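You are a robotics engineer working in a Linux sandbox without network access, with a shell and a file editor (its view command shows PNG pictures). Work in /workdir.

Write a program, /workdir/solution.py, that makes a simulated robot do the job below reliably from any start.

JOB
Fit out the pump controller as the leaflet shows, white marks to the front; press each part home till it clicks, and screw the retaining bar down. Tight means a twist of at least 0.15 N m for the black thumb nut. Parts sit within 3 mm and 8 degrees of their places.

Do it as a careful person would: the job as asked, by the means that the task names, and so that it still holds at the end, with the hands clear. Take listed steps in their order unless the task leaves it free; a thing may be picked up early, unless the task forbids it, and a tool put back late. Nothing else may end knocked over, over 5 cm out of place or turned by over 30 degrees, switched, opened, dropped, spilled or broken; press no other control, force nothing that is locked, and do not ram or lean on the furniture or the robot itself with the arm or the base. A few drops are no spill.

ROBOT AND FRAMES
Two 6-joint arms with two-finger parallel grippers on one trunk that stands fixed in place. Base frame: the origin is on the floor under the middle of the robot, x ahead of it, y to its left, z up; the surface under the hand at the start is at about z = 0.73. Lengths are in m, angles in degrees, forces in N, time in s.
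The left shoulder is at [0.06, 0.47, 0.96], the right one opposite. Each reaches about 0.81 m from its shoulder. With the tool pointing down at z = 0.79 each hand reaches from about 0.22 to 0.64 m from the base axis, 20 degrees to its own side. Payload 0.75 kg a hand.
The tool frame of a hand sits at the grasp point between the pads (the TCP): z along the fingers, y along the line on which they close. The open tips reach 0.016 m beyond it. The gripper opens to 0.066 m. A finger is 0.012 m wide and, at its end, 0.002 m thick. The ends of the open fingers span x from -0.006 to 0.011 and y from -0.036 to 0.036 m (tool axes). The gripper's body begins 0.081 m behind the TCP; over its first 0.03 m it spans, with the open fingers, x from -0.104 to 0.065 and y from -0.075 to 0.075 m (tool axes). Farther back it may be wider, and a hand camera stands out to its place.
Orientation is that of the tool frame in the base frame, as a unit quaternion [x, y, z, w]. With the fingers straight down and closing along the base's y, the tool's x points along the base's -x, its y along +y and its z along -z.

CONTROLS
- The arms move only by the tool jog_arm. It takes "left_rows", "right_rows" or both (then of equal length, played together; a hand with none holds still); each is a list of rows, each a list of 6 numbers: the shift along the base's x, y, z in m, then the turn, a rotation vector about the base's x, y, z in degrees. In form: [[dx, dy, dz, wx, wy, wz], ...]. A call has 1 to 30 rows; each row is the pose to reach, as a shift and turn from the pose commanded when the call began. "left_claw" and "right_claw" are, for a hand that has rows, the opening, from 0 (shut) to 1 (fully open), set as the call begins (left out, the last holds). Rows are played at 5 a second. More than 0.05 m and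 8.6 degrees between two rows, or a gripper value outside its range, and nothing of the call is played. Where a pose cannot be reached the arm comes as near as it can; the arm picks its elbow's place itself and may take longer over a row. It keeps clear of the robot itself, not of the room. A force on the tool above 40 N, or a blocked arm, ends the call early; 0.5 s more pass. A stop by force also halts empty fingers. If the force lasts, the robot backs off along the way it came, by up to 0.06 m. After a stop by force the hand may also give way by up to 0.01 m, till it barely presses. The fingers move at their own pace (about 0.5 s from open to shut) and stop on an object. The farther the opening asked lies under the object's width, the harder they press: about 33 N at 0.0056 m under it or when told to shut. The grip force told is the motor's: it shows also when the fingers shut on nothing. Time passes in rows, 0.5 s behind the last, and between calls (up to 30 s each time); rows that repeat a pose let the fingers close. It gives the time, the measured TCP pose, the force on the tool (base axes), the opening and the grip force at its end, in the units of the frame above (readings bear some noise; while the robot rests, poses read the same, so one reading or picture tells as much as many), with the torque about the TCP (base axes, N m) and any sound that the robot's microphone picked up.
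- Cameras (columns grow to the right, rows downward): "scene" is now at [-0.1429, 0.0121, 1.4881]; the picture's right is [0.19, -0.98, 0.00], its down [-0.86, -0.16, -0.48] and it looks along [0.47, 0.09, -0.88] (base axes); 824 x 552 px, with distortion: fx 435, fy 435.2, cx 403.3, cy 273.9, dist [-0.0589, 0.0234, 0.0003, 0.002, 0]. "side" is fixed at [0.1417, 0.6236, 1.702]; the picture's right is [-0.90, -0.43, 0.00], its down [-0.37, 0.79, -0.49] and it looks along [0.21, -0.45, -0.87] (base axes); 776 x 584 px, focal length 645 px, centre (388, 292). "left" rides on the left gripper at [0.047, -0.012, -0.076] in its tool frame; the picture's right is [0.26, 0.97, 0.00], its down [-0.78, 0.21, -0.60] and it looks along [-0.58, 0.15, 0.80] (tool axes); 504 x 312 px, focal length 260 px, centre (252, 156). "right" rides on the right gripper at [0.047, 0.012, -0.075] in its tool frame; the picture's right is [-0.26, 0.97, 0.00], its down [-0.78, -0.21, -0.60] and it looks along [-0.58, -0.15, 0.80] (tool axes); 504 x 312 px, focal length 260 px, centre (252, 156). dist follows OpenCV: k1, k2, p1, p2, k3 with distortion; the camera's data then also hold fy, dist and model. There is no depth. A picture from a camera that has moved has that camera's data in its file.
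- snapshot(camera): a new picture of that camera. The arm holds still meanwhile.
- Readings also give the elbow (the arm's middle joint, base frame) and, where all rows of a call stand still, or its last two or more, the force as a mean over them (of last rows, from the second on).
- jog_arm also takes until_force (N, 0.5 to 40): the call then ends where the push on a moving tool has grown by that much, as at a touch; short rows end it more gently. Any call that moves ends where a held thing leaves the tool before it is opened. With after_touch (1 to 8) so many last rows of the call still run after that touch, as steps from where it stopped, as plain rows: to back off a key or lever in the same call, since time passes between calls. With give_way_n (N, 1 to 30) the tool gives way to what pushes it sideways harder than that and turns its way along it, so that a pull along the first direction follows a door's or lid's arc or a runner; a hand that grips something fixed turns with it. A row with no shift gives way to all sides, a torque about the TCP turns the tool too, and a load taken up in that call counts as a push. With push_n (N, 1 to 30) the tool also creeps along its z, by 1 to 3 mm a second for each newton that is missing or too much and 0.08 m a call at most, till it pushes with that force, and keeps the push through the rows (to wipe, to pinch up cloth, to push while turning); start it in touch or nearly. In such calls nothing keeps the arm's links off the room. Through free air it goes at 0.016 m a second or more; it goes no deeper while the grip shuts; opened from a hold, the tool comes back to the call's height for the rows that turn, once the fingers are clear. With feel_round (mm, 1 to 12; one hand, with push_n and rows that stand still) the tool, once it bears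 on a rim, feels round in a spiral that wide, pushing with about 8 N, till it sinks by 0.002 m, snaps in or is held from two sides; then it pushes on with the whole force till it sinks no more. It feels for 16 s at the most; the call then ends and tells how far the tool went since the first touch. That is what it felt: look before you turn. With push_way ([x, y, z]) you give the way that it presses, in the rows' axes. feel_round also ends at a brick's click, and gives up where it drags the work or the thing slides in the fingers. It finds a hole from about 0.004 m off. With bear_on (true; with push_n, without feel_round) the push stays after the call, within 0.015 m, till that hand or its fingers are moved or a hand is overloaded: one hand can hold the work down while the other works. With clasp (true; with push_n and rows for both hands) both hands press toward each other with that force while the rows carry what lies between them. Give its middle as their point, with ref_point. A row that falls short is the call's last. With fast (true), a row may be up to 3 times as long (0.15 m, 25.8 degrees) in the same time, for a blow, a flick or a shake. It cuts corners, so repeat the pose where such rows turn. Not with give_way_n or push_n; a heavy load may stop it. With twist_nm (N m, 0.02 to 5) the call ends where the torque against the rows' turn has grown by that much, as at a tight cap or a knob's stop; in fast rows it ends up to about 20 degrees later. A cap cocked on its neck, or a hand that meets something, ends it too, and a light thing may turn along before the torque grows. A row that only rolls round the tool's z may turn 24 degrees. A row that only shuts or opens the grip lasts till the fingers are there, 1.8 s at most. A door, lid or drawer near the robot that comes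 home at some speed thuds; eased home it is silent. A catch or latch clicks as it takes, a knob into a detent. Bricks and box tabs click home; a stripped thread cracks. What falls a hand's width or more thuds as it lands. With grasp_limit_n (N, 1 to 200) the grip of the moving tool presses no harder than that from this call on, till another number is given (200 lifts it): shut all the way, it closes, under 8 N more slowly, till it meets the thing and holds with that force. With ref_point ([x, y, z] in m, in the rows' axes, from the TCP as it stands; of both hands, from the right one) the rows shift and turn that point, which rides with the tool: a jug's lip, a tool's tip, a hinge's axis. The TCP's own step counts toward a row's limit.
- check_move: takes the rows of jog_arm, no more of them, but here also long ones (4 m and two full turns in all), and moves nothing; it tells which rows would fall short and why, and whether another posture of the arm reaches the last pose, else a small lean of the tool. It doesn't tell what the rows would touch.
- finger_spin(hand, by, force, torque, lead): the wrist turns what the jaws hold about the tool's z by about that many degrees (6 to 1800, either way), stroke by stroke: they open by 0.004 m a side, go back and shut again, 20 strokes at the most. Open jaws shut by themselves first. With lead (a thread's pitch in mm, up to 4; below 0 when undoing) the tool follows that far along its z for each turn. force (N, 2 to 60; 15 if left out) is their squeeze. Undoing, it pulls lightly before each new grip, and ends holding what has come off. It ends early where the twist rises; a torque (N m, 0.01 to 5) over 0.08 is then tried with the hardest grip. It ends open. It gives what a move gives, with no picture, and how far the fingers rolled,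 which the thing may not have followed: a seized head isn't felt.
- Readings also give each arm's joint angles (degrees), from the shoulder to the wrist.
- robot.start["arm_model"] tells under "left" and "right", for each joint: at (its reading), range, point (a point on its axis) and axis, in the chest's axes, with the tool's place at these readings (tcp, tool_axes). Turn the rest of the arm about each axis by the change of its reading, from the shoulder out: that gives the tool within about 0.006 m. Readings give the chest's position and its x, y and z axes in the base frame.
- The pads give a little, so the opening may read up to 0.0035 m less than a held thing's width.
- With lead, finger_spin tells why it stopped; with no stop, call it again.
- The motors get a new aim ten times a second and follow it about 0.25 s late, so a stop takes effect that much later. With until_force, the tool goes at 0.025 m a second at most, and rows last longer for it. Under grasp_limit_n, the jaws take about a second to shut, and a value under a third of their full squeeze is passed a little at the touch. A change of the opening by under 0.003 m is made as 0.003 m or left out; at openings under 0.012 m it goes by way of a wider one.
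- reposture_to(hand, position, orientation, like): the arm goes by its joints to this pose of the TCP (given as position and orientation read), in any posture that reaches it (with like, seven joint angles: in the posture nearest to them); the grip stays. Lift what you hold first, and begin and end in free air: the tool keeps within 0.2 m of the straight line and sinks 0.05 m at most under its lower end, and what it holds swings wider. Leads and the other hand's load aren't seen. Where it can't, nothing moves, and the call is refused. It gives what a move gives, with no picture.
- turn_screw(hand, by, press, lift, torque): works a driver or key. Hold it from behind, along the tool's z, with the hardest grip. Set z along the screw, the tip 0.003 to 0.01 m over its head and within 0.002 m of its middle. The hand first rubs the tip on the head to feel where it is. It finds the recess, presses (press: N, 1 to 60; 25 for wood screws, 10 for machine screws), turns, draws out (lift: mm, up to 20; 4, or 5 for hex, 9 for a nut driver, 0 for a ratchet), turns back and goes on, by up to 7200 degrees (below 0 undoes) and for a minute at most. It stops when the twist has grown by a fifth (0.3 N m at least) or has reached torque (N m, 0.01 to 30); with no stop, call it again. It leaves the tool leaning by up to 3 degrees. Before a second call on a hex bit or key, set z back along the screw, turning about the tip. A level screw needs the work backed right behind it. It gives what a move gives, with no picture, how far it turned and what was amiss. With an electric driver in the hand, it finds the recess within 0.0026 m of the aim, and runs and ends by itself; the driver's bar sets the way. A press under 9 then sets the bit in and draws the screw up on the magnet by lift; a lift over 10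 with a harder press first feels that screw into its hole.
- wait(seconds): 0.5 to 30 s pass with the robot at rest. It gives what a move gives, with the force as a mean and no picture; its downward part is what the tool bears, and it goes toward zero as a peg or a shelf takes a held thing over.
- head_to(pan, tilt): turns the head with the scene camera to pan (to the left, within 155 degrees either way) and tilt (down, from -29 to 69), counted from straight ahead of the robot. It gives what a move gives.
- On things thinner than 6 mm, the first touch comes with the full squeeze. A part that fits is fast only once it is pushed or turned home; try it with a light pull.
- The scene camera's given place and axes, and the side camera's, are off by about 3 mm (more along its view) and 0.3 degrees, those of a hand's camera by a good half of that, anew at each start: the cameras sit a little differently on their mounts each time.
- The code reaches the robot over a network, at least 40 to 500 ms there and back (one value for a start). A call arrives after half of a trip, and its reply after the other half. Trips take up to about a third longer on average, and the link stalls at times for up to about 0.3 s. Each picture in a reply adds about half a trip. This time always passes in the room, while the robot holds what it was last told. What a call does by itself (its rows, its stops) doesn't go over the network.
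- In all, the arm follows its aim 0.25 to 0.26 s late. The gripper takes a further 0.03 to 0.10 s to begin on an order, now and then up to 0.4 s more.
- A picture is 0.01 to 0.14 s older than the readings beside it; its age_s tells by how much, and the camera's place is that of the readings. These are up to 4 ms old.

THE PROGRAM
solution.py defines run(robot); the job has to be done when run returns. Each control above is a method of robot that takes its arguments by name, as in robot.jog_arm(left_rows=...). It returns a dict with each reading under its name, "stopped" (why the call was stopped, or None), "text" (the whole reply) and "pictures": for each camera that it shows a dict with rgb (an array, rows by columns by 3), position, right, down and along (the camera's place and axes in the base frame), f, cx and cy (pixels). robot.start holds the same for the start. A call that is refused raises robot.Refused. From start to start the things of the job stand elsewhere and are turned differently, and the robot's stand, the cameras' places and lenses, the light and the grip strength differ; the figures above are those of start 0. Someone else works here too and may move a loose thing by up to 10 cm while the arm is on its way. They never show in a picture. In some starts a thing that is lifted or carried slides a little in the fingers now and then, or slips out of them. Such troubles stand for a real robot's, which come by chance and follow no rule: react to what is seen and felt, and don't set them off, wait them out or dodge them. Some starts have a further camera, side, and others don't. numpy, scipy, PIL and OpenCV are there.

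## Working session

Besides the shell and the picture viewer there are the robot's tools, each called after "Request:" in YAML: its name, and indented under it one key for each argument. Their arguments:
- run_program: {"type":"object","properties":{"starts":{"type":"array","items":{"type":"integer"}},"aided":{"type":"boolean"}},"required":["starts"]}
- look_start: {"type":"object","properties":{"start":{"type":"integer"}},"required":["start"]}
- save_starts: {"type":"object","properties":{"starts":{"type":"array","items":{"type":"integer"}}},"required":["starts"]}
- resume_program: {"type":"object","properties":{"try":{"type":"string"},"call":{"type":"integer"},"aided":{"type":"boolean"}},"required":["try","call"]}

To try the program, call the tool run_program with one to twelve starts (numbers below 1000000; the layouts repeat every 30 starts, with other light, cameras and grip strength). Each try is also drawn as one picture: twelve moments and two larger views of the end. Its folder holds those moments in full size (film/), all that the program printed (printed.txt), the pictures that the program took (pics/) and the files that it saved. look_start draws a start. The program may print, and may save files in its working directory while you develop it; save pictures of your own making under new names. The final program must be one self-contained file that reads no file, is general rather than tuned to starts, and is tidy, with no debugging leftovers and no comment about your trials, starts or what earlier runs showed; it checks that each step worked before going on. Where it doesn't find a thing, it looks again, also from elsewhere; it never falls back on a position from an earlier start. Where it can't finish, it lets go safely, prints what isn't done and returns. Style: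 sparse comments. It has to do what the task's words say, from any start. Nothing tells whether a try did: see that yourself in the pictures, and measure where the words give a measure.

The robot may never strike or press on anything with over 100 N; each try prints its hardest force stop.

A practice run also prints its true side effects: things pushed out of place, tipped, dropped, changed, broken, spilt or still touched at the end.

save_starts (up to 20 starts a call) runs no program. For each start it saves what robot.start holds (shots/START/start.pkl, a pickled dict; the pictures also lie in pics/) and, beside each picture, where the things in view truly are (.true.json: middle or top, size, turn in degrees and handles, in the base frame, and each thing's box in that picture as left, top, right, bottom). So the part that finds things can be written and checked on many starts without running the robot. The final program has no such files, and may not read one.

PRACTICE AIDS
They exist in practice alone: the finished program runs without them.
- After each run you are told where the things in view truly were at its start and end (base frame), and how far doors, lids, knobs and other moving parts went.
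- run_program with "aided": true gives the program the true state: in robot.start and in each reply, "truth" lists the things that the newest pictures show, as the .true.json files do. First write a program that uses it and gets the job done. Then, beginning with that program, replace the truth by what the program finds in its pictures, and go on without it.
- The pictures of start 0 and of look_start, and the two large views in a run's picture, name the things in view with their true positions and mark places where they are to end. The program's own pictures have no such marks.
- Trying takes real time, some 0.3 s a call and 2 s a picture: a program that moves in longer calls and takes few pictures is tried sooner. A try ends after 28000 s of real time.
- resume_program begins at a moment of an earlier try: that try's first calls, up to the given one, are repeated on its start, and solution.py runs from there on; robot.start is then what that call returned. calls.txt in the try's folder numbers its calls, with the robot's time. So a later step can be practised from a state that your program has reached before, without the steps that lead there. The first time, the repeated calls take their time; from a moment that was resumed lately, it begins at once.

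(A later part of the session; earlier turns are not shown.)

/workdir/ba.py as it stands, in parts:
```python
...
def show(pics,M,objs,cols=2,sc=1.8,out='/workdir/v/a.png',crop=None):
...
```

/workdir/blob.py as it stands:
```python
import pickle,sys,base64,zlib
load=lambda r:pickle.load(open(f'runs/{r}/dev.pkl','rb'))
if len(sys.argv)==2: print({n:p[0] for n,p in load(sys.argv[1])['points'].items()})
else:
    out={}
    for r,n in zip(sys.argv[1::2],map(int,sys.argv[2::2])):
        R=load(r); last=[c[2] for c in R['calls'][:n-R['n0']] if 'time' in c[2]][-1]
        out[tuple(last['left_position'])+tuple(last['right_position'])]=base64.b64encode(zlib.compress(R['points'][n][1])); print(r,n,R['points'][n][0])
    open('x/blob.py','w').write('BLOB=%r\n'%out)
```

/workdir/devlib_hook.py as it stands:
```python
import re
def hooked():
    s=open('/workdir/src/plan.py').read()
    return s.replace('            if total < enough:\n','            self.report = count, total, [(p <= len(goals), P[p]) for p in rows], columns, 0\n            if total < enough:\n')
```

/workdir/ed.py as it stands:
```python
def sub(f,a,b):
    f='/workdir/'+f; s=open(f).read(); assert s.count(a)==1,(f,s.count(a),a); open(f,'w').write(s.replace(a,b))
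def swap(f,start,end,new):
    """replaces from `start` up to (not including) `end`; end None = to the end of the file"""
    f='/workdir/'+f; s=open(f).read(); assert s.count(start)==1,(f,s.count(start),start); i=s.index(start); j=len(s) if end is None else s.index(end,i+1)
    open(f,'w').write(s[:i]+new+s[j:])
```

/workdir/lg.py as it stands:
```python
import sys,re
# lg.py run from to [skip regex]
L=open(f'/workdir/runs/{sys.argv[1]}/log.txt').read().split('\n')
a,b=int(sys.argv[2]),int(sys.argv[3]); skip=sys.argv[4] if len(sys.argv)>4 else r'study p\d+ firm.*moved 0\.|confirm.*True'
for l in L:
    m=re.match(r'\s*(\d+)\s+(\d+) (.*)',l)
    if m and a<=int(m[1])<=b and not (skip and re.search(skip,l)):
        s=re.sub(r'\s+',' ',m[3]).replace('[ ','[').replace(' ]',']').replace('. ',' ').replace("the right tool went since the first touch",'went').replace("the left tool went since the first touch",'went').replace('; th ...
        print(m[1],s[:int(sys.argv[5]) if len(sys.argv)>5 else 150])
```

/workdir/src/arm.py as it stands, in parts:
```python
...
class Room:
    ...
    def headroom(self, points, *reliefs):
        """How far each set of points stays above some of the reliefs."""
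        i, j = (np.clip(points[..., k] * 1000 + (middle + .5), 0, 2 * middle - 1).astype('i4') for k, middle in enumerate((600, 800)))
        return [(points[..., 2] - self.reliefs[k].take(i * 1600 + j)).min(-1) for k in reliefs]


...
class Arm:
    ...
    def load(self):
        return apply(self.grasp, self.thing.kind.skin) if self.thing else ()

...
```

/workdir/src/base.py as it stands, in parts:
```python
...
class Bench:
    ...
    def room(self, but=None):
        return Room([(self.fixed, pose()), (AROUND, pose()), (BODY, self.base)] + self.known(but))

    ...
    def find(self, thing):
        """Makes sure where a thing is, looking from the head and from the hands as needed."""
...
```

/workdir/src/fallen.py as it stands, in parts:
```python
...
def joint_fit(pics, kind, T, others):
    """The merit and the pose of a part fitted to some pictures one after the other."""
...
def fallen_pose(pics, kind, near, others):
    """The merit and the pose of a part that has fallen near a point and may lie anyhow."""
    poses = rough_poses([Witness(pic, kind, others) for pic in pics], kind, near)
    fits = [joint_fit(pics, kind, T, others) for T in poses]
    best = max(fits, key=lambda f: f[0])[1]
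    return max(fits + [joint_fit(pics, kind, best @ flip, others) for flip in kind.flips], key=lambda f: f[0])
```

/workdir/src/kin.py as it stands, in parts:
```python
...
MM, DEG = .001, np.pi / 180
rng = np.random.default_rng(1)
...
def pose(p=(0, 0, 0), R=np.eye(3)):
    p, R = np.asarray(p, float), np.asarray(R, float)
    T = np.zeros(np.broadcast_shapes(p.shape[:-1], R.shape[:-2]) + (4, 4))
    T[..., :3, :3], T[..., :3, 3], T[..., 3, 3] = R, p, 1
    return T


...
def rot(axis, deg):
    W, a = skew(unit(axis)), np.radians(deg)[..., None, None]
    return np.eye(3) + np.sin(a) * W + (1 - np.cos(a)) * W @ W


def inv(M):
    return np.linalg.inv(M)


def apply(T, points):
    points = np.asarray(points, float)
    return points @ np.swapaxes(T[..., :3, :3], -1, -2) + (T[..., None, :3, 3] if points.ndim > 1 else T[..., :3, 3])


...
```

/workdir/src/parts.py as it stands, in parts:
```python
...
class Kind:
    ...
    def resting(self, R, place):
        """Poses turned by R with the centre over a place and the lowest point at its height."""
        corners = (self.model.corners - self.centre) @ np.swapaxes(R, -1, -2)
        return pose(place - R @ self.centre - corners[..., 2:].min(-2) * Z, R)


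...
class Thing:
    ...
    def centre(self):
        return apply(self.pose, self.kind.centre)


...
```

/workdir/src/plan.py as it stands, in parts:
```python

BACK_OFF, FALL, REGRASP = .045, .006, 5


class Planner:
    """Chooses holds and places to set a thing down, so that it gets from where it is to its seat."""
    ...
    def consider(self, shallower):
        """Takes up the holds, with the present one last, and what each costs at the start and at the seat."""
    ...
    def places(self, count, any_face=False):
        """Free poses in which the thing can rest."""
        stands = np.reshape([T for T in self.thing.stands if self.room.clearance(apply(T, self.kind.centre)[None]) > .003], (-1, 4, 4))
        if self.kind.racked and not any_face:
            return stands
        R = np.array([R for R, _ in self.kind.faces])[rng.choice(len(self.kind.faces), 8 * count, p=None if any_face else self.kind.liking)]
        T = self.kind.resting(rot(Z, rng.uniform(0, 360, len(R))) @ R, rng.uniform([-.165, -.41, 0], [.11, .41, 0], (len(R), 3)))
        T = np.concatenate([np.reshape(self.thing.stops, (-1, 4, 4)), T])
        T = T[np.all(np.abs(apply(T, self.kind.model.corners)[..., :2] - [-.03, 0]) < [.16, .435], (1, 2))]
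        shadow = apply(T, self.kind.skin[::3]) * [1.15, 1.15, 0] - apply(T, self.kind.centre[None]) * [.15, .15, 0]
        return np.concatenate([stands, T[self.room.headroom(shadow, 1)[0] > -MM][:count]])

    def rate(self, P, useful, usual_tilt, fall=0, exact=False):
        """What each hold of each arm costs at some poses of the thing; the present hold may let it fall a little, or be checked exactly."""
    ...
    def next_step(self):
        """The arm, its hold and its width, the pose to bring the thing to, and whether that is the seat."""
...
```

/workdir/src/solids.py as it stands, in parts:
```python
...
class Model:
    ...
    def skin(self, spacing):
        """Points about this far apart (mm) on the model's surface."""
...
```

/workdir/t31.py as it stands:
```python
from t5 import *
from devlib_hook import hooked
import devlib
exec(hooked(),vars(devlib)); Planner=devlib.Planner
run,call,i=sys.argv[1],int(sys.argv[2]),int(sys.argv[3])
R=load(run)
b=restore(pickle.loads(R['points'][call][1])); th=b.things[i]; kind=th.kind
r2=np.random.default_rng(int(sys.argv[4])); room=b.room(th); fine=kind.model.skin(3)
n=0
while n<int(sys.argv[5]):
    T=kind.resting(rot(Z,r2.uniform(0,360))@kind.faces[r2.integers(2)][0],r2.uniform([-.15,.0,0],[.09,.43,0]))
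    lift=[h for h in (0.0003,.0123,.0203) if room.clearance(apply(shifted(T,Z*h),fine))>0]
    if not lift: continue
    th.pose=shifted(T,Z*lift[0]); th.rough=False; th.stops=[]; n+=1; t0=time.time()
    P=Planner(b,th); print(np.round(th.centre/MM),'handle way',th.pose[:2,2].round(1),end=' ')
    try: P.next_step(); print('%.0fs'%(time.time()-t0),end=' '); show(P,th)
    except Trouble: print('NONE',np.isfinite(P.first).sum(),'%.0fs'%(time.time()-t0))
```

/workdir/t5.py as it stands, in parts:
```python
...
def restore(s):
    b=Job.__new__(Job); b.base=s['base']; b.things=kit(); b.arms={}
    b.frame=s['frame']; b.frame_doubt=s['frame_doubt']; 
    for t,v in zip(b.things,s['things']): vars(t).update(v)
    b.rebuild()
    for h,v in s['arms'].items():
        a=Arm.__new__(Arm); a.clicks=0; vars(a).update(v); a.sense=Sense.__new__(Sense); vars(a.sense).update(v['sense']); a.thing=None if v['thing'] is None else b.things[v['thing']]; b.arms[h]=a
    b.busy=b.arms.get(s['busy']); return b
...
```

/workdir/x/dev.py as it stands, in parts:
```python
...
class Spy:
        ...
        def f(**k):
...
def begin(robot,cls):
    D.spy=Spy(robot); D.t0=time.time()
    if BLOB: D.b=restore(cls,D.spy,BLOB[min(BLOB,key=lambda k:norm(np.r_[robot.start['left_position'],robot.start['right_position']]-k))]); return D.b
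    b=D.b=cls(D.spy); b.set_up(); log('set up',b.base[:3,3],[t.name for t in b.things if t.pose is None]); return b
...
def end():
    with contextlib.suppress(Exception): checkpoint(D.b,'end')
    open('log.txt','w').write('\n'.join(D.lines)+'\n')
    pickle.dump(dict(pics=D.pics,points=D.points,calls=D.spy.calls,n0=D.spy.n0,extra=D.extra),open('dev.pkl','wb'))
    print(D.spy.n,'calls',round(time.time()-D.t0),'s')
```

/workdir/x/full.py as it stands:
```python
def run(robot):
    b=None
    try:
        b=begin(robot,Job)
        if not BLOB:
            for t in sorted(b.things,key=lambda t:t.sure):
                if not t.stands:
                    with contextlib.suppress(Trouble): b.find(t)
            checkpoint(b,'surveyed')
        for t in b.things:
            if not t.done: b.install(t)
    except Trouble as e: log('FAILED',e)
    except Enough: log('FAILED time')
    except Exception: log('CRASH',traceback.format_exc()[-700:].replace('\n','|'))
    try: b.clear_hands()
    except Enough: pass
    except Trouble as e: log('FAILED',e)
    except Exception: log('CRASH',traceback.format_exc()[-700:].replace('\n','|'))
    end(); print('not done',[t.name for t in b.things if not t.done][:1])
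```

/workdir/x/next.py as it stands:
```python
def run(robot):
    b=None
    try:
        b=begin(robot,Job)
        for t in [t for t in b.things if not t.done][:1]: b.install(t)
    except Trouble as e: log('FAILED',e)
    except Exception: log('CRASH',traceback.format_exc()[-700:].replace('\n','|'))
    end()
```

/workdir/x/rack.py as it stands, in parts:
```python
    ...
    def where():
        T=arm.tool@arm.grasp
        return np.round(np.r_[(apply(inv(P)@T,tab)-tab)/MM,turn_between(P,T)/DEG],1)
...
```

View /workdir/v/a.png

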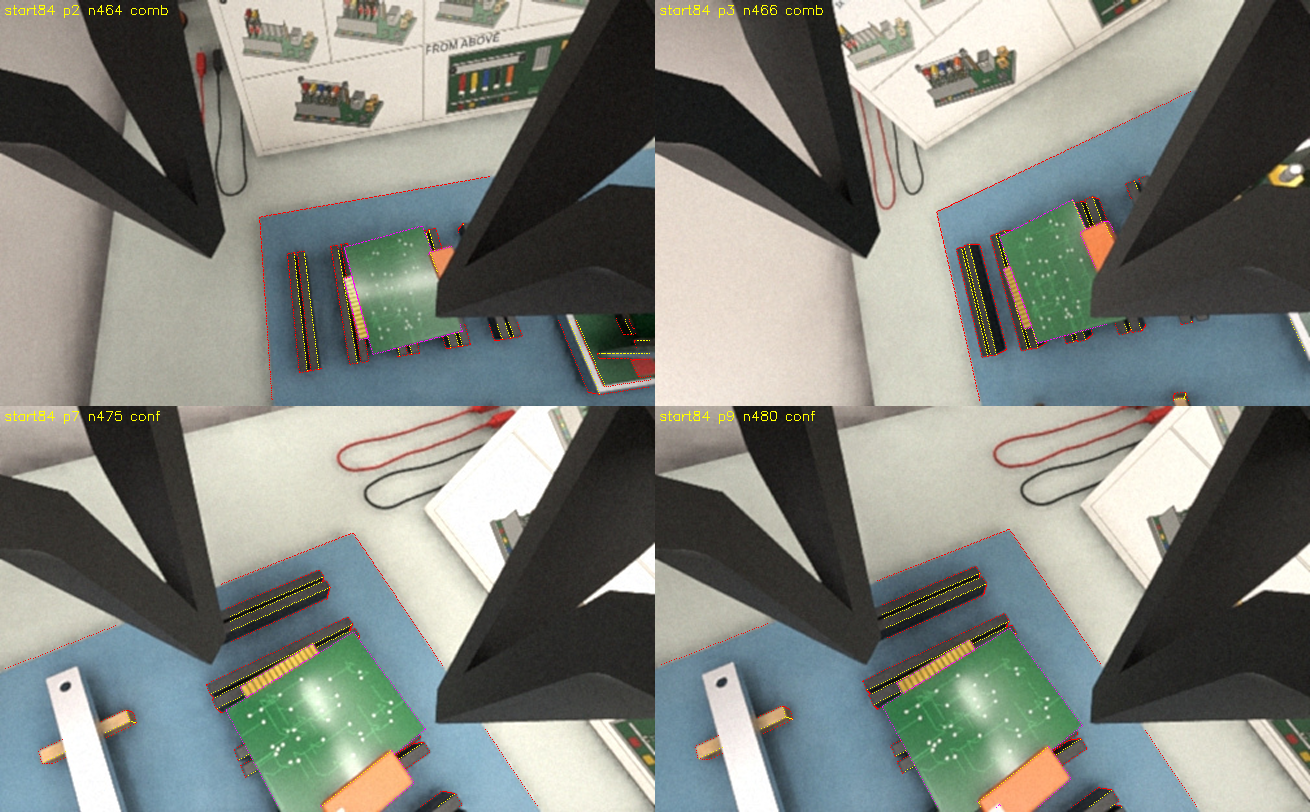

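```bash
cd /workdir && export OMP_NUM_THREADS=1 && grep -n "class Room" -A48 src/*.py | cut -d- -f3- | cut -c1-200 && cat > t33.py <<'E'
from t5 import *
from devlib_hook import hooked
import devlib
exec(hooked(),vars(devlib)); Planner=devlib.Planner
R=load('055_start84')
e=R['extra'][-1]; b=restore(e[1]); th=b.things[e[2]]
P=Planner(b,th)
P.consider(2); f=np.isfinite(P.first[0]).any(0)
S=P.places(1000,True); S=S[S[:,2,2]<.5]; print(len(S)); print(np.round(apply(S,th.kind.centre)/MM)[:12])
c=P.rate(S,True,50,FALL); print(np.isfinite(c).any(2).sum(0), np.isfinite(c[:,:,f]).any(2).sum(0))
print([(t.name,np.round(t.centre/MM)) for t in b.things if not t.done])
E
python t33.py
```

```text
src/arm.py:32:class Room:
    """Things to keep clear of, as (model, pose) pairs."""

    def __init__(self, things):
        self.things = things

    def clearance(self, points, within=.02):
        """The least distance of each set of points from the things."""
        least = np.full(points.shape[:-2], within)
        low, high = points.reshape(-1, 3).min(0) - within, points.reshape(-1, 3).max(0) + within
        for model, T in self.things:
            corners = apply(T, model.corners)
            if np.all(corners.min(0) < high) and np.all(corners.max(0) > low):
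                least = np.minimum(least, model.distance(apply(inv(T), points), within).min(-1))
        return least

    def reliefs(self):
        """Heights in cells of 1 mm, with every thing widened by 1, 5 and 40 mm."""
        top = np.full((1200, 1600), -.01, 'f4')
        for c in sorted((apply(T, s.corners * MM) for model, T in self.things for s in model.solids), key=lambda c: c[:, 2].max()):
            cv2.fillConvexPoly(top, cv2.convexHull(np.rint(c[:, 1::-1] / MM + [800, 600]).astype('i4')), float(c[:, 2].max()))
        return [cv2.dilate(top, np.ones((2 * k + 1,) * 2)) for k in (1, 4, 40)]

    def headroom(self, points, *reliefs):
        """How far each set of points stays above some of the reliefs."""
        i, j = (np.clip(points[..., k] * 1000 + (middle + .5), 0, 2 * middle - 1).astype('i4') for k, middle in enumerate((600, 800)))
        return [(points[..., 2] - self.reliefs[k].take(i * 1600 + j)).min(-1) for k in reliefs]


class Sense:
    """Learns where an arm truly is, on the board, from pictures taken with its camera."""
    OFFSET = (np.array([2, 2, 2, 3.5, 3, 3.5]) * DEG) ** 2
    LOCAL = (np.array([.1, .15, .15, .25, .25, .25]) * DEG) ** 2
    PLAY = (np.array([.03, .04, .04, .08, .08, .08]) * DEG) ** 2
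    STAND, MOUNT = doubt(4, [.1, .1, .3]), doubt(.4, .2)

    def __init__(self, hand, base, mount):
        self.hand, self.told_base, self.told_mount = hand, base, mount
        self.base, self.mount = base, mount
        self.seen, self.pulls, self.stand_error, self.mount_error = [], np.zeros((0, 6)), np.zeros(6), np.zeros(6)

    def likeness(self, q):
        """The covariance of each joint's error at q with that at the postures seen."""
        known = np.reshape([s[0] for s in self.seen], (-1, 6))
        apart = norm((q[..., None, :] - known) / (np.array([25, 20, 25, 40, 30, 70]) * DEG))[..., None]
        return self.OFFSET + self.LOCAL * (1 + 1.7 * apart) * np.exp(-1.7 * apart)

    def error(self, q):
1
[[-117. -226.    5.]]
[1 1] [1 1]
[('orange card', array([ 29., 296.,  27.])), ('retaining bar', array([-104.,  311.,   16.])), ('left thumb nut', array([-123., -326.,    7.])), ('right thumb nut', array([ -58., -275.,    7.]))]
```

```bash
cd /workdir && export OMP_NUM_THREADS=1 && python - <<'E'
from ed import *
sub('src/plan.py',"""        T = self.kind.resting(rot(Z, rng.uniform(0, 360, len(R))) @ R, rng.uniform([-.165, -.41, 0], [.11, .41, 0], (len(R), 3)))
        T = np.concatenate([np.reshape(self.thing.stops, (-1, 4, 4)), T])
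        T = T[np.all(np.abs(apply(T, self.kind.model.corners)[..., :2] - [-.03, 0]) < [.16, .435], (1, 2))]
        shadow = apply(T, self.kind.skin[::3]) * [1.15, 1.15, 0] - apply(T, self.kind.centre[None]) * [.15, .15, 0]
        return np.concatenate([stands, T[self.room.headroom(shadow, 1)[0] > -MM][:count]])
""","""        on_rack = (rng.uniform(size=(len(R), 1)) < .1) & self.kind.racked
        spots = np.where(on_rack, rng.uniform(*RACK_TOP, (len(R), 3)), rng.uniform(*BOARD_TOP, (len(R), 3)))
        T = np.concatenate([np.reshape(self.thing.stops, (-1, 4, 4)), self.kind.resting(rot(Z, rng.uniform(0, 360, len(R))) @ R, spots)])
        T = T[np.all(np.abs(apply(T, self.kind.model.corners)[..., :2] - [-.03, 0]) < [.16, .435], (1, 2))]
        shadow = apply(T, 1.15 * self.kind.skin[::3] - .15 * self.kind.centre)
        shadow[..., 2] = apply(T, self.kind.model.corners)[..., 2:].min(-2)
        return np.concatenate([stands, T[self.room.headroom(shadow, 1)[0] > -MM][:count]])
""")
sub('src/plan.py',"BACK_OFF, FALL, REGRASP = .045, .006, 5\n","BACK_OFF, FALL, REGRASP = .045, .006, 5\nBOARD_TOP, RACK_TOP = ([-.165, -.41, 0], [.11, .41, 0]), ([.005, .25, .02], [.045, .37, .02])\n")
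sub('src/fallen.py',"""    best = max(fits, key=lambda f: f[0])[1]
    return max(fits + [joint_fit(pics, kind, best @ flip, others) for flip in kind.flips], key=lambda f: f[0])
""","""    merit, T = max(fits, key=lambda f: f[0])
    if not kind.flips and T[2, 2] < 0:  # both its faces are alike
        T = T @ pose(kind.centre, rot(Y, 180)) @ pose(-kind.centre)
    return max([(merit, T)] + [joint_fit(pics, kind, T @ flip, others) for flip in kind.flips], key=lambda f: f[0])
""")
E
cat >> t33.py <<'E'
t0=time.time(); P=Planner(b,th); P.next_step(); show(P,th); print(time.time()-t0)
E
python t33.py | tail -5; python t31.py 054_start84 452 9 1 14;  python t31.py 054_start84 322 6 1 8
```

```text
 [ 16. 335.  25.]]
[792   1] [388   0]
[('orange card', array([ 29., 296.,  27.])), ('retaining bar', array([-104.,  311.,   16.])), ('left thumb nut', array([-123., -326.,    7.])), ('right thumb nut', array([ -58., -275.,    7.]))]
orange card 1000 26.8 L w52 c8.5 3>1(63,320 ly) L w52 c6.0 61>25(seat)
0.8527693748474121
[-115.  408.   25.] handle way [ 0.1 -1. ] 0s orange card 1200 14.0 L w52 c6.0 41>45(25,400 up) L w14 c0.0 0>0(seat)
[ 81. 312.  25.] handle way [-0.1 -1. ] 0s orange card 1500 17.5 L w52 c6.0 31>55(25,220 up) L w14 c0.0 0>0(seat)
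[ 83. 222.  25.] handle way [-1.  -0.2] 1s orange card 1000 23.7 L w52 c6.0 24>24(40,234 ly) L w52 c6.0 61>25(seat)
[ 36. 264.  25.] handle way [-0.7  0.7] 1s orange card 1000 22.0 L w52 c16.0 46>40(seat)
[ 55. 370.  25.] handle way [ 0.9 -0.4] 1s orange card 1000 23.6 L w52 c6.0 1>1(26,231 ly) L w52 c6.0 61>25(seat)
[ 48. 381.  25.] handle way [-0.5 -0.9] 1s orange card 1000 21.3 L w52 c16.0 51>35(seat)
[-99. 357.  25.] handle way [-1.  0.] 1s orange card 1000 22.7 L w52 c6.0 9>9(25,231 ly) L w52 c6.0 61>25(seat)
[-125.  272.   25.] handle way [0.5 0.9] 0s orange card 1200 11.0 L w52 c6.0 46>40(seat)
[-47. 373.  25.] handle way [ 1.  -0.2] 1s orange card 1000 23.1 L w52 c16.0 51>35(seat)
[-68. 234.  25.] handle way [0.9 0.4] 1s orange card 1000 22.8 L w52 c16.0 51>35(seat)
[-41. 252.  25.] handle way [0.5 0.9] 1s orange card 1000 21.2 L w52 c16.0 56>30(seat)
[ 83. 333.  25.] handle way [-0.5  0.9] 1s orange card 1000 20.7 L w52 c16.0 61>25(seat)
[ 70. 297.  25.] handle way [1.  0.1] 1s orange card 1000 22.8 L w52 c6.0 9>9(16,232 ly) L w52 c6.0 61>25(seat)
[-79. 331.  25.] handle way [-0.  1.] 1s orange card 1000 20.9 L w52 c16.0 56>30(seat)
[-115.  408.   25.] handle way [ 0.1 -1. ] 0s yellow card 1200 12.0 L w52 c6.0 41>45(seat)
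[-99. 357.  25.] handle way [-1.  0.] NONE 19 0s
[-125.  272.   25.] handle way [0.5 0.9] 0s yellow card 1200 12.9 L w52 c6.0 36>50(seat)
[-68. 234.  25.] handle way [0.9 0.4] NONE 0 0s
[-79. 331.  25.] handle way [-0.  1.] 0s yellow card 1000 20.9 L w52 c16.0 56>30(seat)
[-102.  425.   25.] handle way [0.4 0.9] 0s yellow card 1200 16.8 L w52 c6.0 26>60(25,265 up) L w14 c1.5 0>0(seat)
[-32. 418.  25.] handle way [-0.1  1. ] 0s yellow card 1200 16.3 L w52 c6.0 26>60(25,265 up) L w14 c1.5 0>0(seat)
[-100.  389.   25.] handle way [ 1. -0.] NONE 46 0s
```

```bash
cd /workdir && python blob.py 055_start84 490 && python build.py x/dev.py x/blob.py x/next.py && tail -3 runs/055_start84/calls.txt | cut -c1-150
```

```text
055_start84 490 end
2248 lines
488 939.7 s snapshot
489 943.2 s jog_arm
490 943.4 s snapshot
```

Request:
resume_program:
  try: "055_start84"
  call: 490

```text
start 84: the program ran to its end; ended at 1054 s after 52 calls; force stops 0; side effects: none; picture: runs/057_start84/film.png
truly, at the start (base frame, m): retaining bar middle [0.287, 0.46, 0.756], turned -90.0 degrees; red plug-in card middle [0.417, 0.414, 0.793], turned -90.0 degrees; yellow plug-in card middle [0.417, 0.549, 0.793], turned -90.0 degrees; blue plug-in card middle [0.417, 0.461, 0.793], turned 90.0 degrees; black plug-in card middle [0.417, 0.369, 0.793], turned -90.0 degrees; orange plug-in card middle [0.417, 0.504, 0.793], turned -90.0 degrees; supply module middle [0.343, -0.27, 0.76], turned -50.0 degrees; amber relay middle [0.242, 0.007, 0.75], turned -169.0 degrees; amber relay middle [0.452, -0.155, 0.762], turned 0.0 degrees; green terminal plug middle [0.369, -0.203, 0.748], turned 80.0 degrees; grey terminal plug middle [0.404, -0.077, 0.748], turned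 -177.0 degrees; black thumb nut middle [0.334, -0.125, 0.747], turned 115.0 degrees; black thumb nut middle [0.27, -0.175, 0.747], turned 59.0 degrees; controller frame middle [0.392, 0.15, 0.807], turned -90.0 degrees; controller kit board middle [0.362, 0.15, 0.745], turned -90.0 degrees; controller leaflet middle [0.707, 0.378, 0.863], turned -90.0 degrees
truly, at the end (base frame, m): retaining bar middle [0.291, 0.464, 0.756], turned -94.0 degrees; red plug-in card middle [0.392, 0.277, 0.819], turned -90.0 degrees; yellow plug-in card middle [0.391, 0.246, 0.819], turned -90.0 degrees; blue plug-in card middle [0.391, 0.214, 0.819], turned -90.0 degrees; black plug-in card middle [0.392, 0.182, 0.819], turned -90.0 degrees; orange plug-in card middle [0.392, 0.15, 0.82], turned -90.0 degrees; supply module middle [0.419, 0.07, 0.798], turned -90.0 degrees; amber relay middle [0.442, 0.008, 0.788], turned -90.0 degrees; amber relay middle [0.391, 0.008, 0.789], turned -90.0 degrees; green terminal plug middle [0.336, 0.075, 0.779], turned -90.0 degrees; grey terminal plug middle [0.336, 0.015, 0.779], turned -90.0 degrees; black thumb nut middle [0.334, -0.125, 0.747], turned 115.0 degrees; black thumb nut middle [0.27, -0.175, 0.747], turned 59.0 degrees; controller frame middle [0.391, 0.15, 0.807], turned -90.0 degrees; controller kit board middle [0.362, 0.15, 0.745], turned -90.0 degrees; controller leaflet middle [0.707, 0.378, 0.863], turned -90.0 degrees
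542 calls 156 s
```

```bash
cd /workdir; python lg.py 057_start84 490 600 'look|frame' | cut -c1-190
```

```text
490 plan orange card 1000 25.78 L w52 c8.5 13>11(12,232 ly) L w52 c6.0 61>25(seat)
492  confirm p0 orange card False 0.48 0.21 0.49 [31.5 324.7 5.] up [0.01 -1 0.06]
492 picked False 62.90 0.00
500 COMB p4 orange card 0.76 [29 296 0.] [-65.8 306.1 25.] up [-0.02 1 0.05]
500 plan orange card 1000 28.34 L w52 c8.5 8>9(12,232 ly) L w52 c6.0 61>25(seat)
502  confirm p5 orange card True 0.61 0.75 0.98 [-65.9 306.1 24.9] up [-0.03 1 0.06]
510  study p6 firm 0.75 4.77 0.75 moved 1.02 gap 51.0 
510 picked True 51.00 32.90
510 plan orange card 1000 15.53 L w52 c0.0 -1>9(39,279 ly) L w52 c6.0 61>25(seat)
512  study p7 firm 0.62 0.96 0.63 moved 0.95 gap 51.0 
518  confirm p8 orange card True 0.63 0.54 0.90 [38 339.6 26.] up [0.01 1 0.]
518 plan orange card 1200 12.26 L w52 c6.0 50>40(seat)
520  confirm p9 orange card True 0.69 0.50 0.94 [37.6 340.3 25.9] up [-0 1 0.]
526  study p10 firm 0.64 7.07 0.64 moved 1.33 gap 51.0 
526 picked True 51.00 33.20
526 plan orange card 0 3.76 L w52 c0.0 -1>40(seat)
529  study p11 firm 0.63 1.02 0.65 moved 0.98 gap 51.0 [-0.2 0.6 70.7 0.5 -0.3 0.]
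529 ## point over orange card
531  study p12 firm 0.63 0.35 0.63 moved 0.76 gap 51.0 [3.4 -0.2 66.2 -0 -5.4 0.2]
531  lined [3.4 -0.2 66.2 -0 -5.4 0.2]
533  study p13 firm 0.67 0.04 0.67 moved 0.24 gap 51.0 [1.3 0.3 42.8 -0 -0.1 0.2]
536  bear 18 [-0.2 0.2 1.2 0.1 -0 -0.3] [1.9 -2.6 11.1] ['heard: snap']
536  pushed 1 [-0.2 0.2 1.2 0.1 -0 -0.3]
537  bear 0 [-0 0.4 0.8 0.2 0.2 0.2] [-0.8 2.4 0.8] 
538  study p14 LOOSE 0.65 0.12 0.75 moved 2.44 [0.3 -2.4 0.1 -1.4 -0.1 0.1] gap 51.0 [0.5 -1.6 1.3 -1.3 0.1 0.3]
538  IN 1 [0.5 -1.6 1.3 -1.3 0.1 0.3]
541 ## point released
542  rise p15 orange card 1.85 0.69 [0 -0.4 1.8 -0.7 0.5 0.3]
542 ## point done orange card
542 ## point end
```

```bash
cd /workdir && cat > x/survey.py <<'E'
def run(robot):
    b=begin(robot,Job)
    for t in sorted(b.things,key=lambda t:t.sure):
        if not t.stands:
            with contextlib.suppress(Trouble): b.find(t)
    end()
    print([(t.name,None if t.pose is None else np.round(apply(inv(b.base),t.centre),3).tolist()) for t in b.things if not t.stands])
E
python build.py x/dev.py x/survey.py
```

```text
2244 lines
```

Request:
run_program:
  starts: [79,91]

```text
start 79: the program ran to its end; ended at 140 s after 36 calls; force stops 0; side effects: none; picture: runs/058_start79/film.png
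truly, at the start (base frame, m): retaining bar middle [0.287, 0.31, 0.756], turned -90.0 degrees; red plug-in card middle [0.417, 0.264, 0.793], turned -90.0 degrees; yellow plug-in card middle [0.417, 0.399, 0.793], turned -90.0 degrees; blue plug-in card middle [0.417, 0.311, 0.793], turned 90.0 degrees; black plug-in card middle [0.417, 0.219, 0.793], turned -90.0 degrees; orange plug-in card middle [0.417, 0.354, 0.793], turned -90.0 degrees; supply module middle [0.371, -0.391, 0.76], turned 170.0 degrees; amber relay middle [0.327, -0.253, 0.75], turned 42.0 degrees; amber relay middle [0.432, -0.346, 0.75], turned 87.0 degrees; green terminal plug middle [0.375, -0.191, 0.748], turned 165.0 degrees; grey terminal plug middle [0.329, -0.325, 0.748], turned -81.0 degrees; black thumb nut middle [0.251, -0.222, 0.747], turned 149.0 degrees; black thumb nut middle [0.248, -0.145, 0.747], turned -107.0 degrees; controller frame middle [0.392, 0.0, 0.807], turned -90.0 degrees; controller kit board middle [0.362, 0.0, 0.745], turned -90.0 degrees; controller leaflet middle [0.707, 0.228, 0.863], turned -90.0 degrees
truly, at the end (base frame, m): retaining bar middle [0.287, 0.31, 0.756], turned -90.0 degrees; red plug-in card middle [0.417, 0.264, 0.793], turned -90.0 degrees; yellow plug-in card middle [0.417, 0.399, 0.793], turned -90.0 degrees; blue plug-in card middle [0.417, 0.311, 0.793], turned 90.0 degrees; black plug-in card middle [0.417, 0.219, 0.793], turned -90.0 degrees; orange plug-in card middle [0.417, 0.354, 0.793], turned -90.0 degrees; supply module middle [0.371, -0.391, 0.76], turned 170.0 degrees; amber relay middle [0.327, -0.253, 0.75], turned 42.0 degrees; amber relay middle [0.432, -0.346, 0.75], turned 87.0 degrees; green terminal plug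 middle [0.375, -0.191, 0.748], turned 165.0 degrees; grey terminal plug middle [0.329, -0.325, 0.748], turned -81.0 degrees; black thumb nut middle [0.251, -0.222, 0.747], turned 149.0 degrees; black thumb nut middle [0.248, -0.145, 0.747], turned -107.0 degrees; controller frame middle [0.392, 0.0, 0.807], turned -90.0 degrees; yellow measuring lead middle [0.662, -0.472, 0.732]; controller kit board middle [0.362, 0.0, 0.745], turned -90.0 degrees
36 calls 200 s
[('green plug', [0.374, -0.19, 0.744]), ('grey plug', [0.325, -0.328, 0.744]), ('rear relay', [0.326, -0.256, 0.747]), ('front relay', [0.431, -0.348, 0.747]), ('supply module', [0.368, -0.395, 0.756]), ('left thumb nut', [0.248, -0.223, 0.743]), ('right thumb nut', [0.245, -0.146, 0.743])]

start 91: the program ran to its end; ended at 69 s after 30 calls; force stops 0; side effects: none; picture: runs/058_start91/film.png
truly, at the start (base frame, m): retaining bar middle [0.387, 0.31, 0.756], turned -90.0 degrees; red plug-in card middle [0.517, 0.264, 0.793], turned -90.0 degrees; yellow plug-in card middle [0.517, 0.399, 0.793], turned -90.0 degrees; blue plug-in card middle [0.517, 0.311, 0.793], turned 90.0 degrees; black plug-in card middle [0.517, 0.219, 0.793], turned -90.0 degrees; orange plug-in card middle [0.517, 0.354, 0.793], turned -90.0 degrees; supply module middle [0.472, -0.413, 0.76], turned 73.0 degrees; amber relay middle [0.389, -0.328, 0.75], turned -80.0 degrees; amber relay middle [0.504, -0.234, 0.75], turned 171.0 degrees; green terminal plug middle [0.352, -0.019, 0.748], turned -84.0 degrees; grey terminal plug middle [0.545, -0.33, 0.748], turned -169.0 degrees; black thumb nut middle [0.366, -0.177, 0.747], turned -131.0 degrees; black thumb nut middle [0.435, -0.25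, 0.747], turned -130.0 degrees; controller frame middle [0.492, 0.0, 0.807], turned -90.0 degrees; controller kit board middle [0.462, 0.0, 0.745], turned -90.0 degrees
truly, at the end (base frame, m): retaining bar middle [0.387, 0.31, 0.756], turned -90.0 degrees; red plug-in card middle [0.517, 0.264, 0.793], turned -90.0 degrees; yellow plug-in card middle [0.517, 0.399, 0.793], turned -90.0 degrees; blue plug-in card middle [0.517, 0.311, 0.793], turned 90.0 degrees; black plug-in card middle [0.517, 0.219, 0.793], turned -90.0 degrees; orange plug-in card middle [0.517, 0.354, 0.793], turned -90.0 degrees; supply module middle [0.472, -0.413, 0.76], turned 73.0 degrees; amber relay middle [0.389, -0.328, 0.75], turned -80.0 degrees; amber relay middle [0.504, -0.234, 0.75], turned 171.0 degrees; green terminal plug middle [0.352, -0.019, 0.748], turned -84.0 degrees; grey terminal plug middle [0.545, -0.33, 0.748], turned -169.0 degrees; black thumb nut middle [0.366, -0.177, 0.747], turned -131.0 degrees; black thumb nut middle [0.435, -0.25, 0.747], turned -130.0 degrees; yellow measuring lead middle [0.762, -0.472, 0.732]; blue measuring lead middle [0.761, -0.525, 0.732]; controller frame middle [0.492, 0.0, 0.807], turned -90.0 degrees
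30 calls 89 s
[('green plug', [0.351, -0.023, 0.745]), ('grey plug', [0.548, -0.331, 0.746]), ('rear relay', [0.392, -0.334, 0.747]), ('front relay', [0.508, -0.237, 0.748]), ('supply module', [0.476, -0.417, 0.757]), ('left thumb nut', [0.438, -0.254, 0.744]), ('right thumb nut', [0.368, -0.181, 0.744])]
```

```bash
cd /workdir && cp -r src old/src_059 && python build.py x/dev.py x/full.py
```

```text
2256 lines
```

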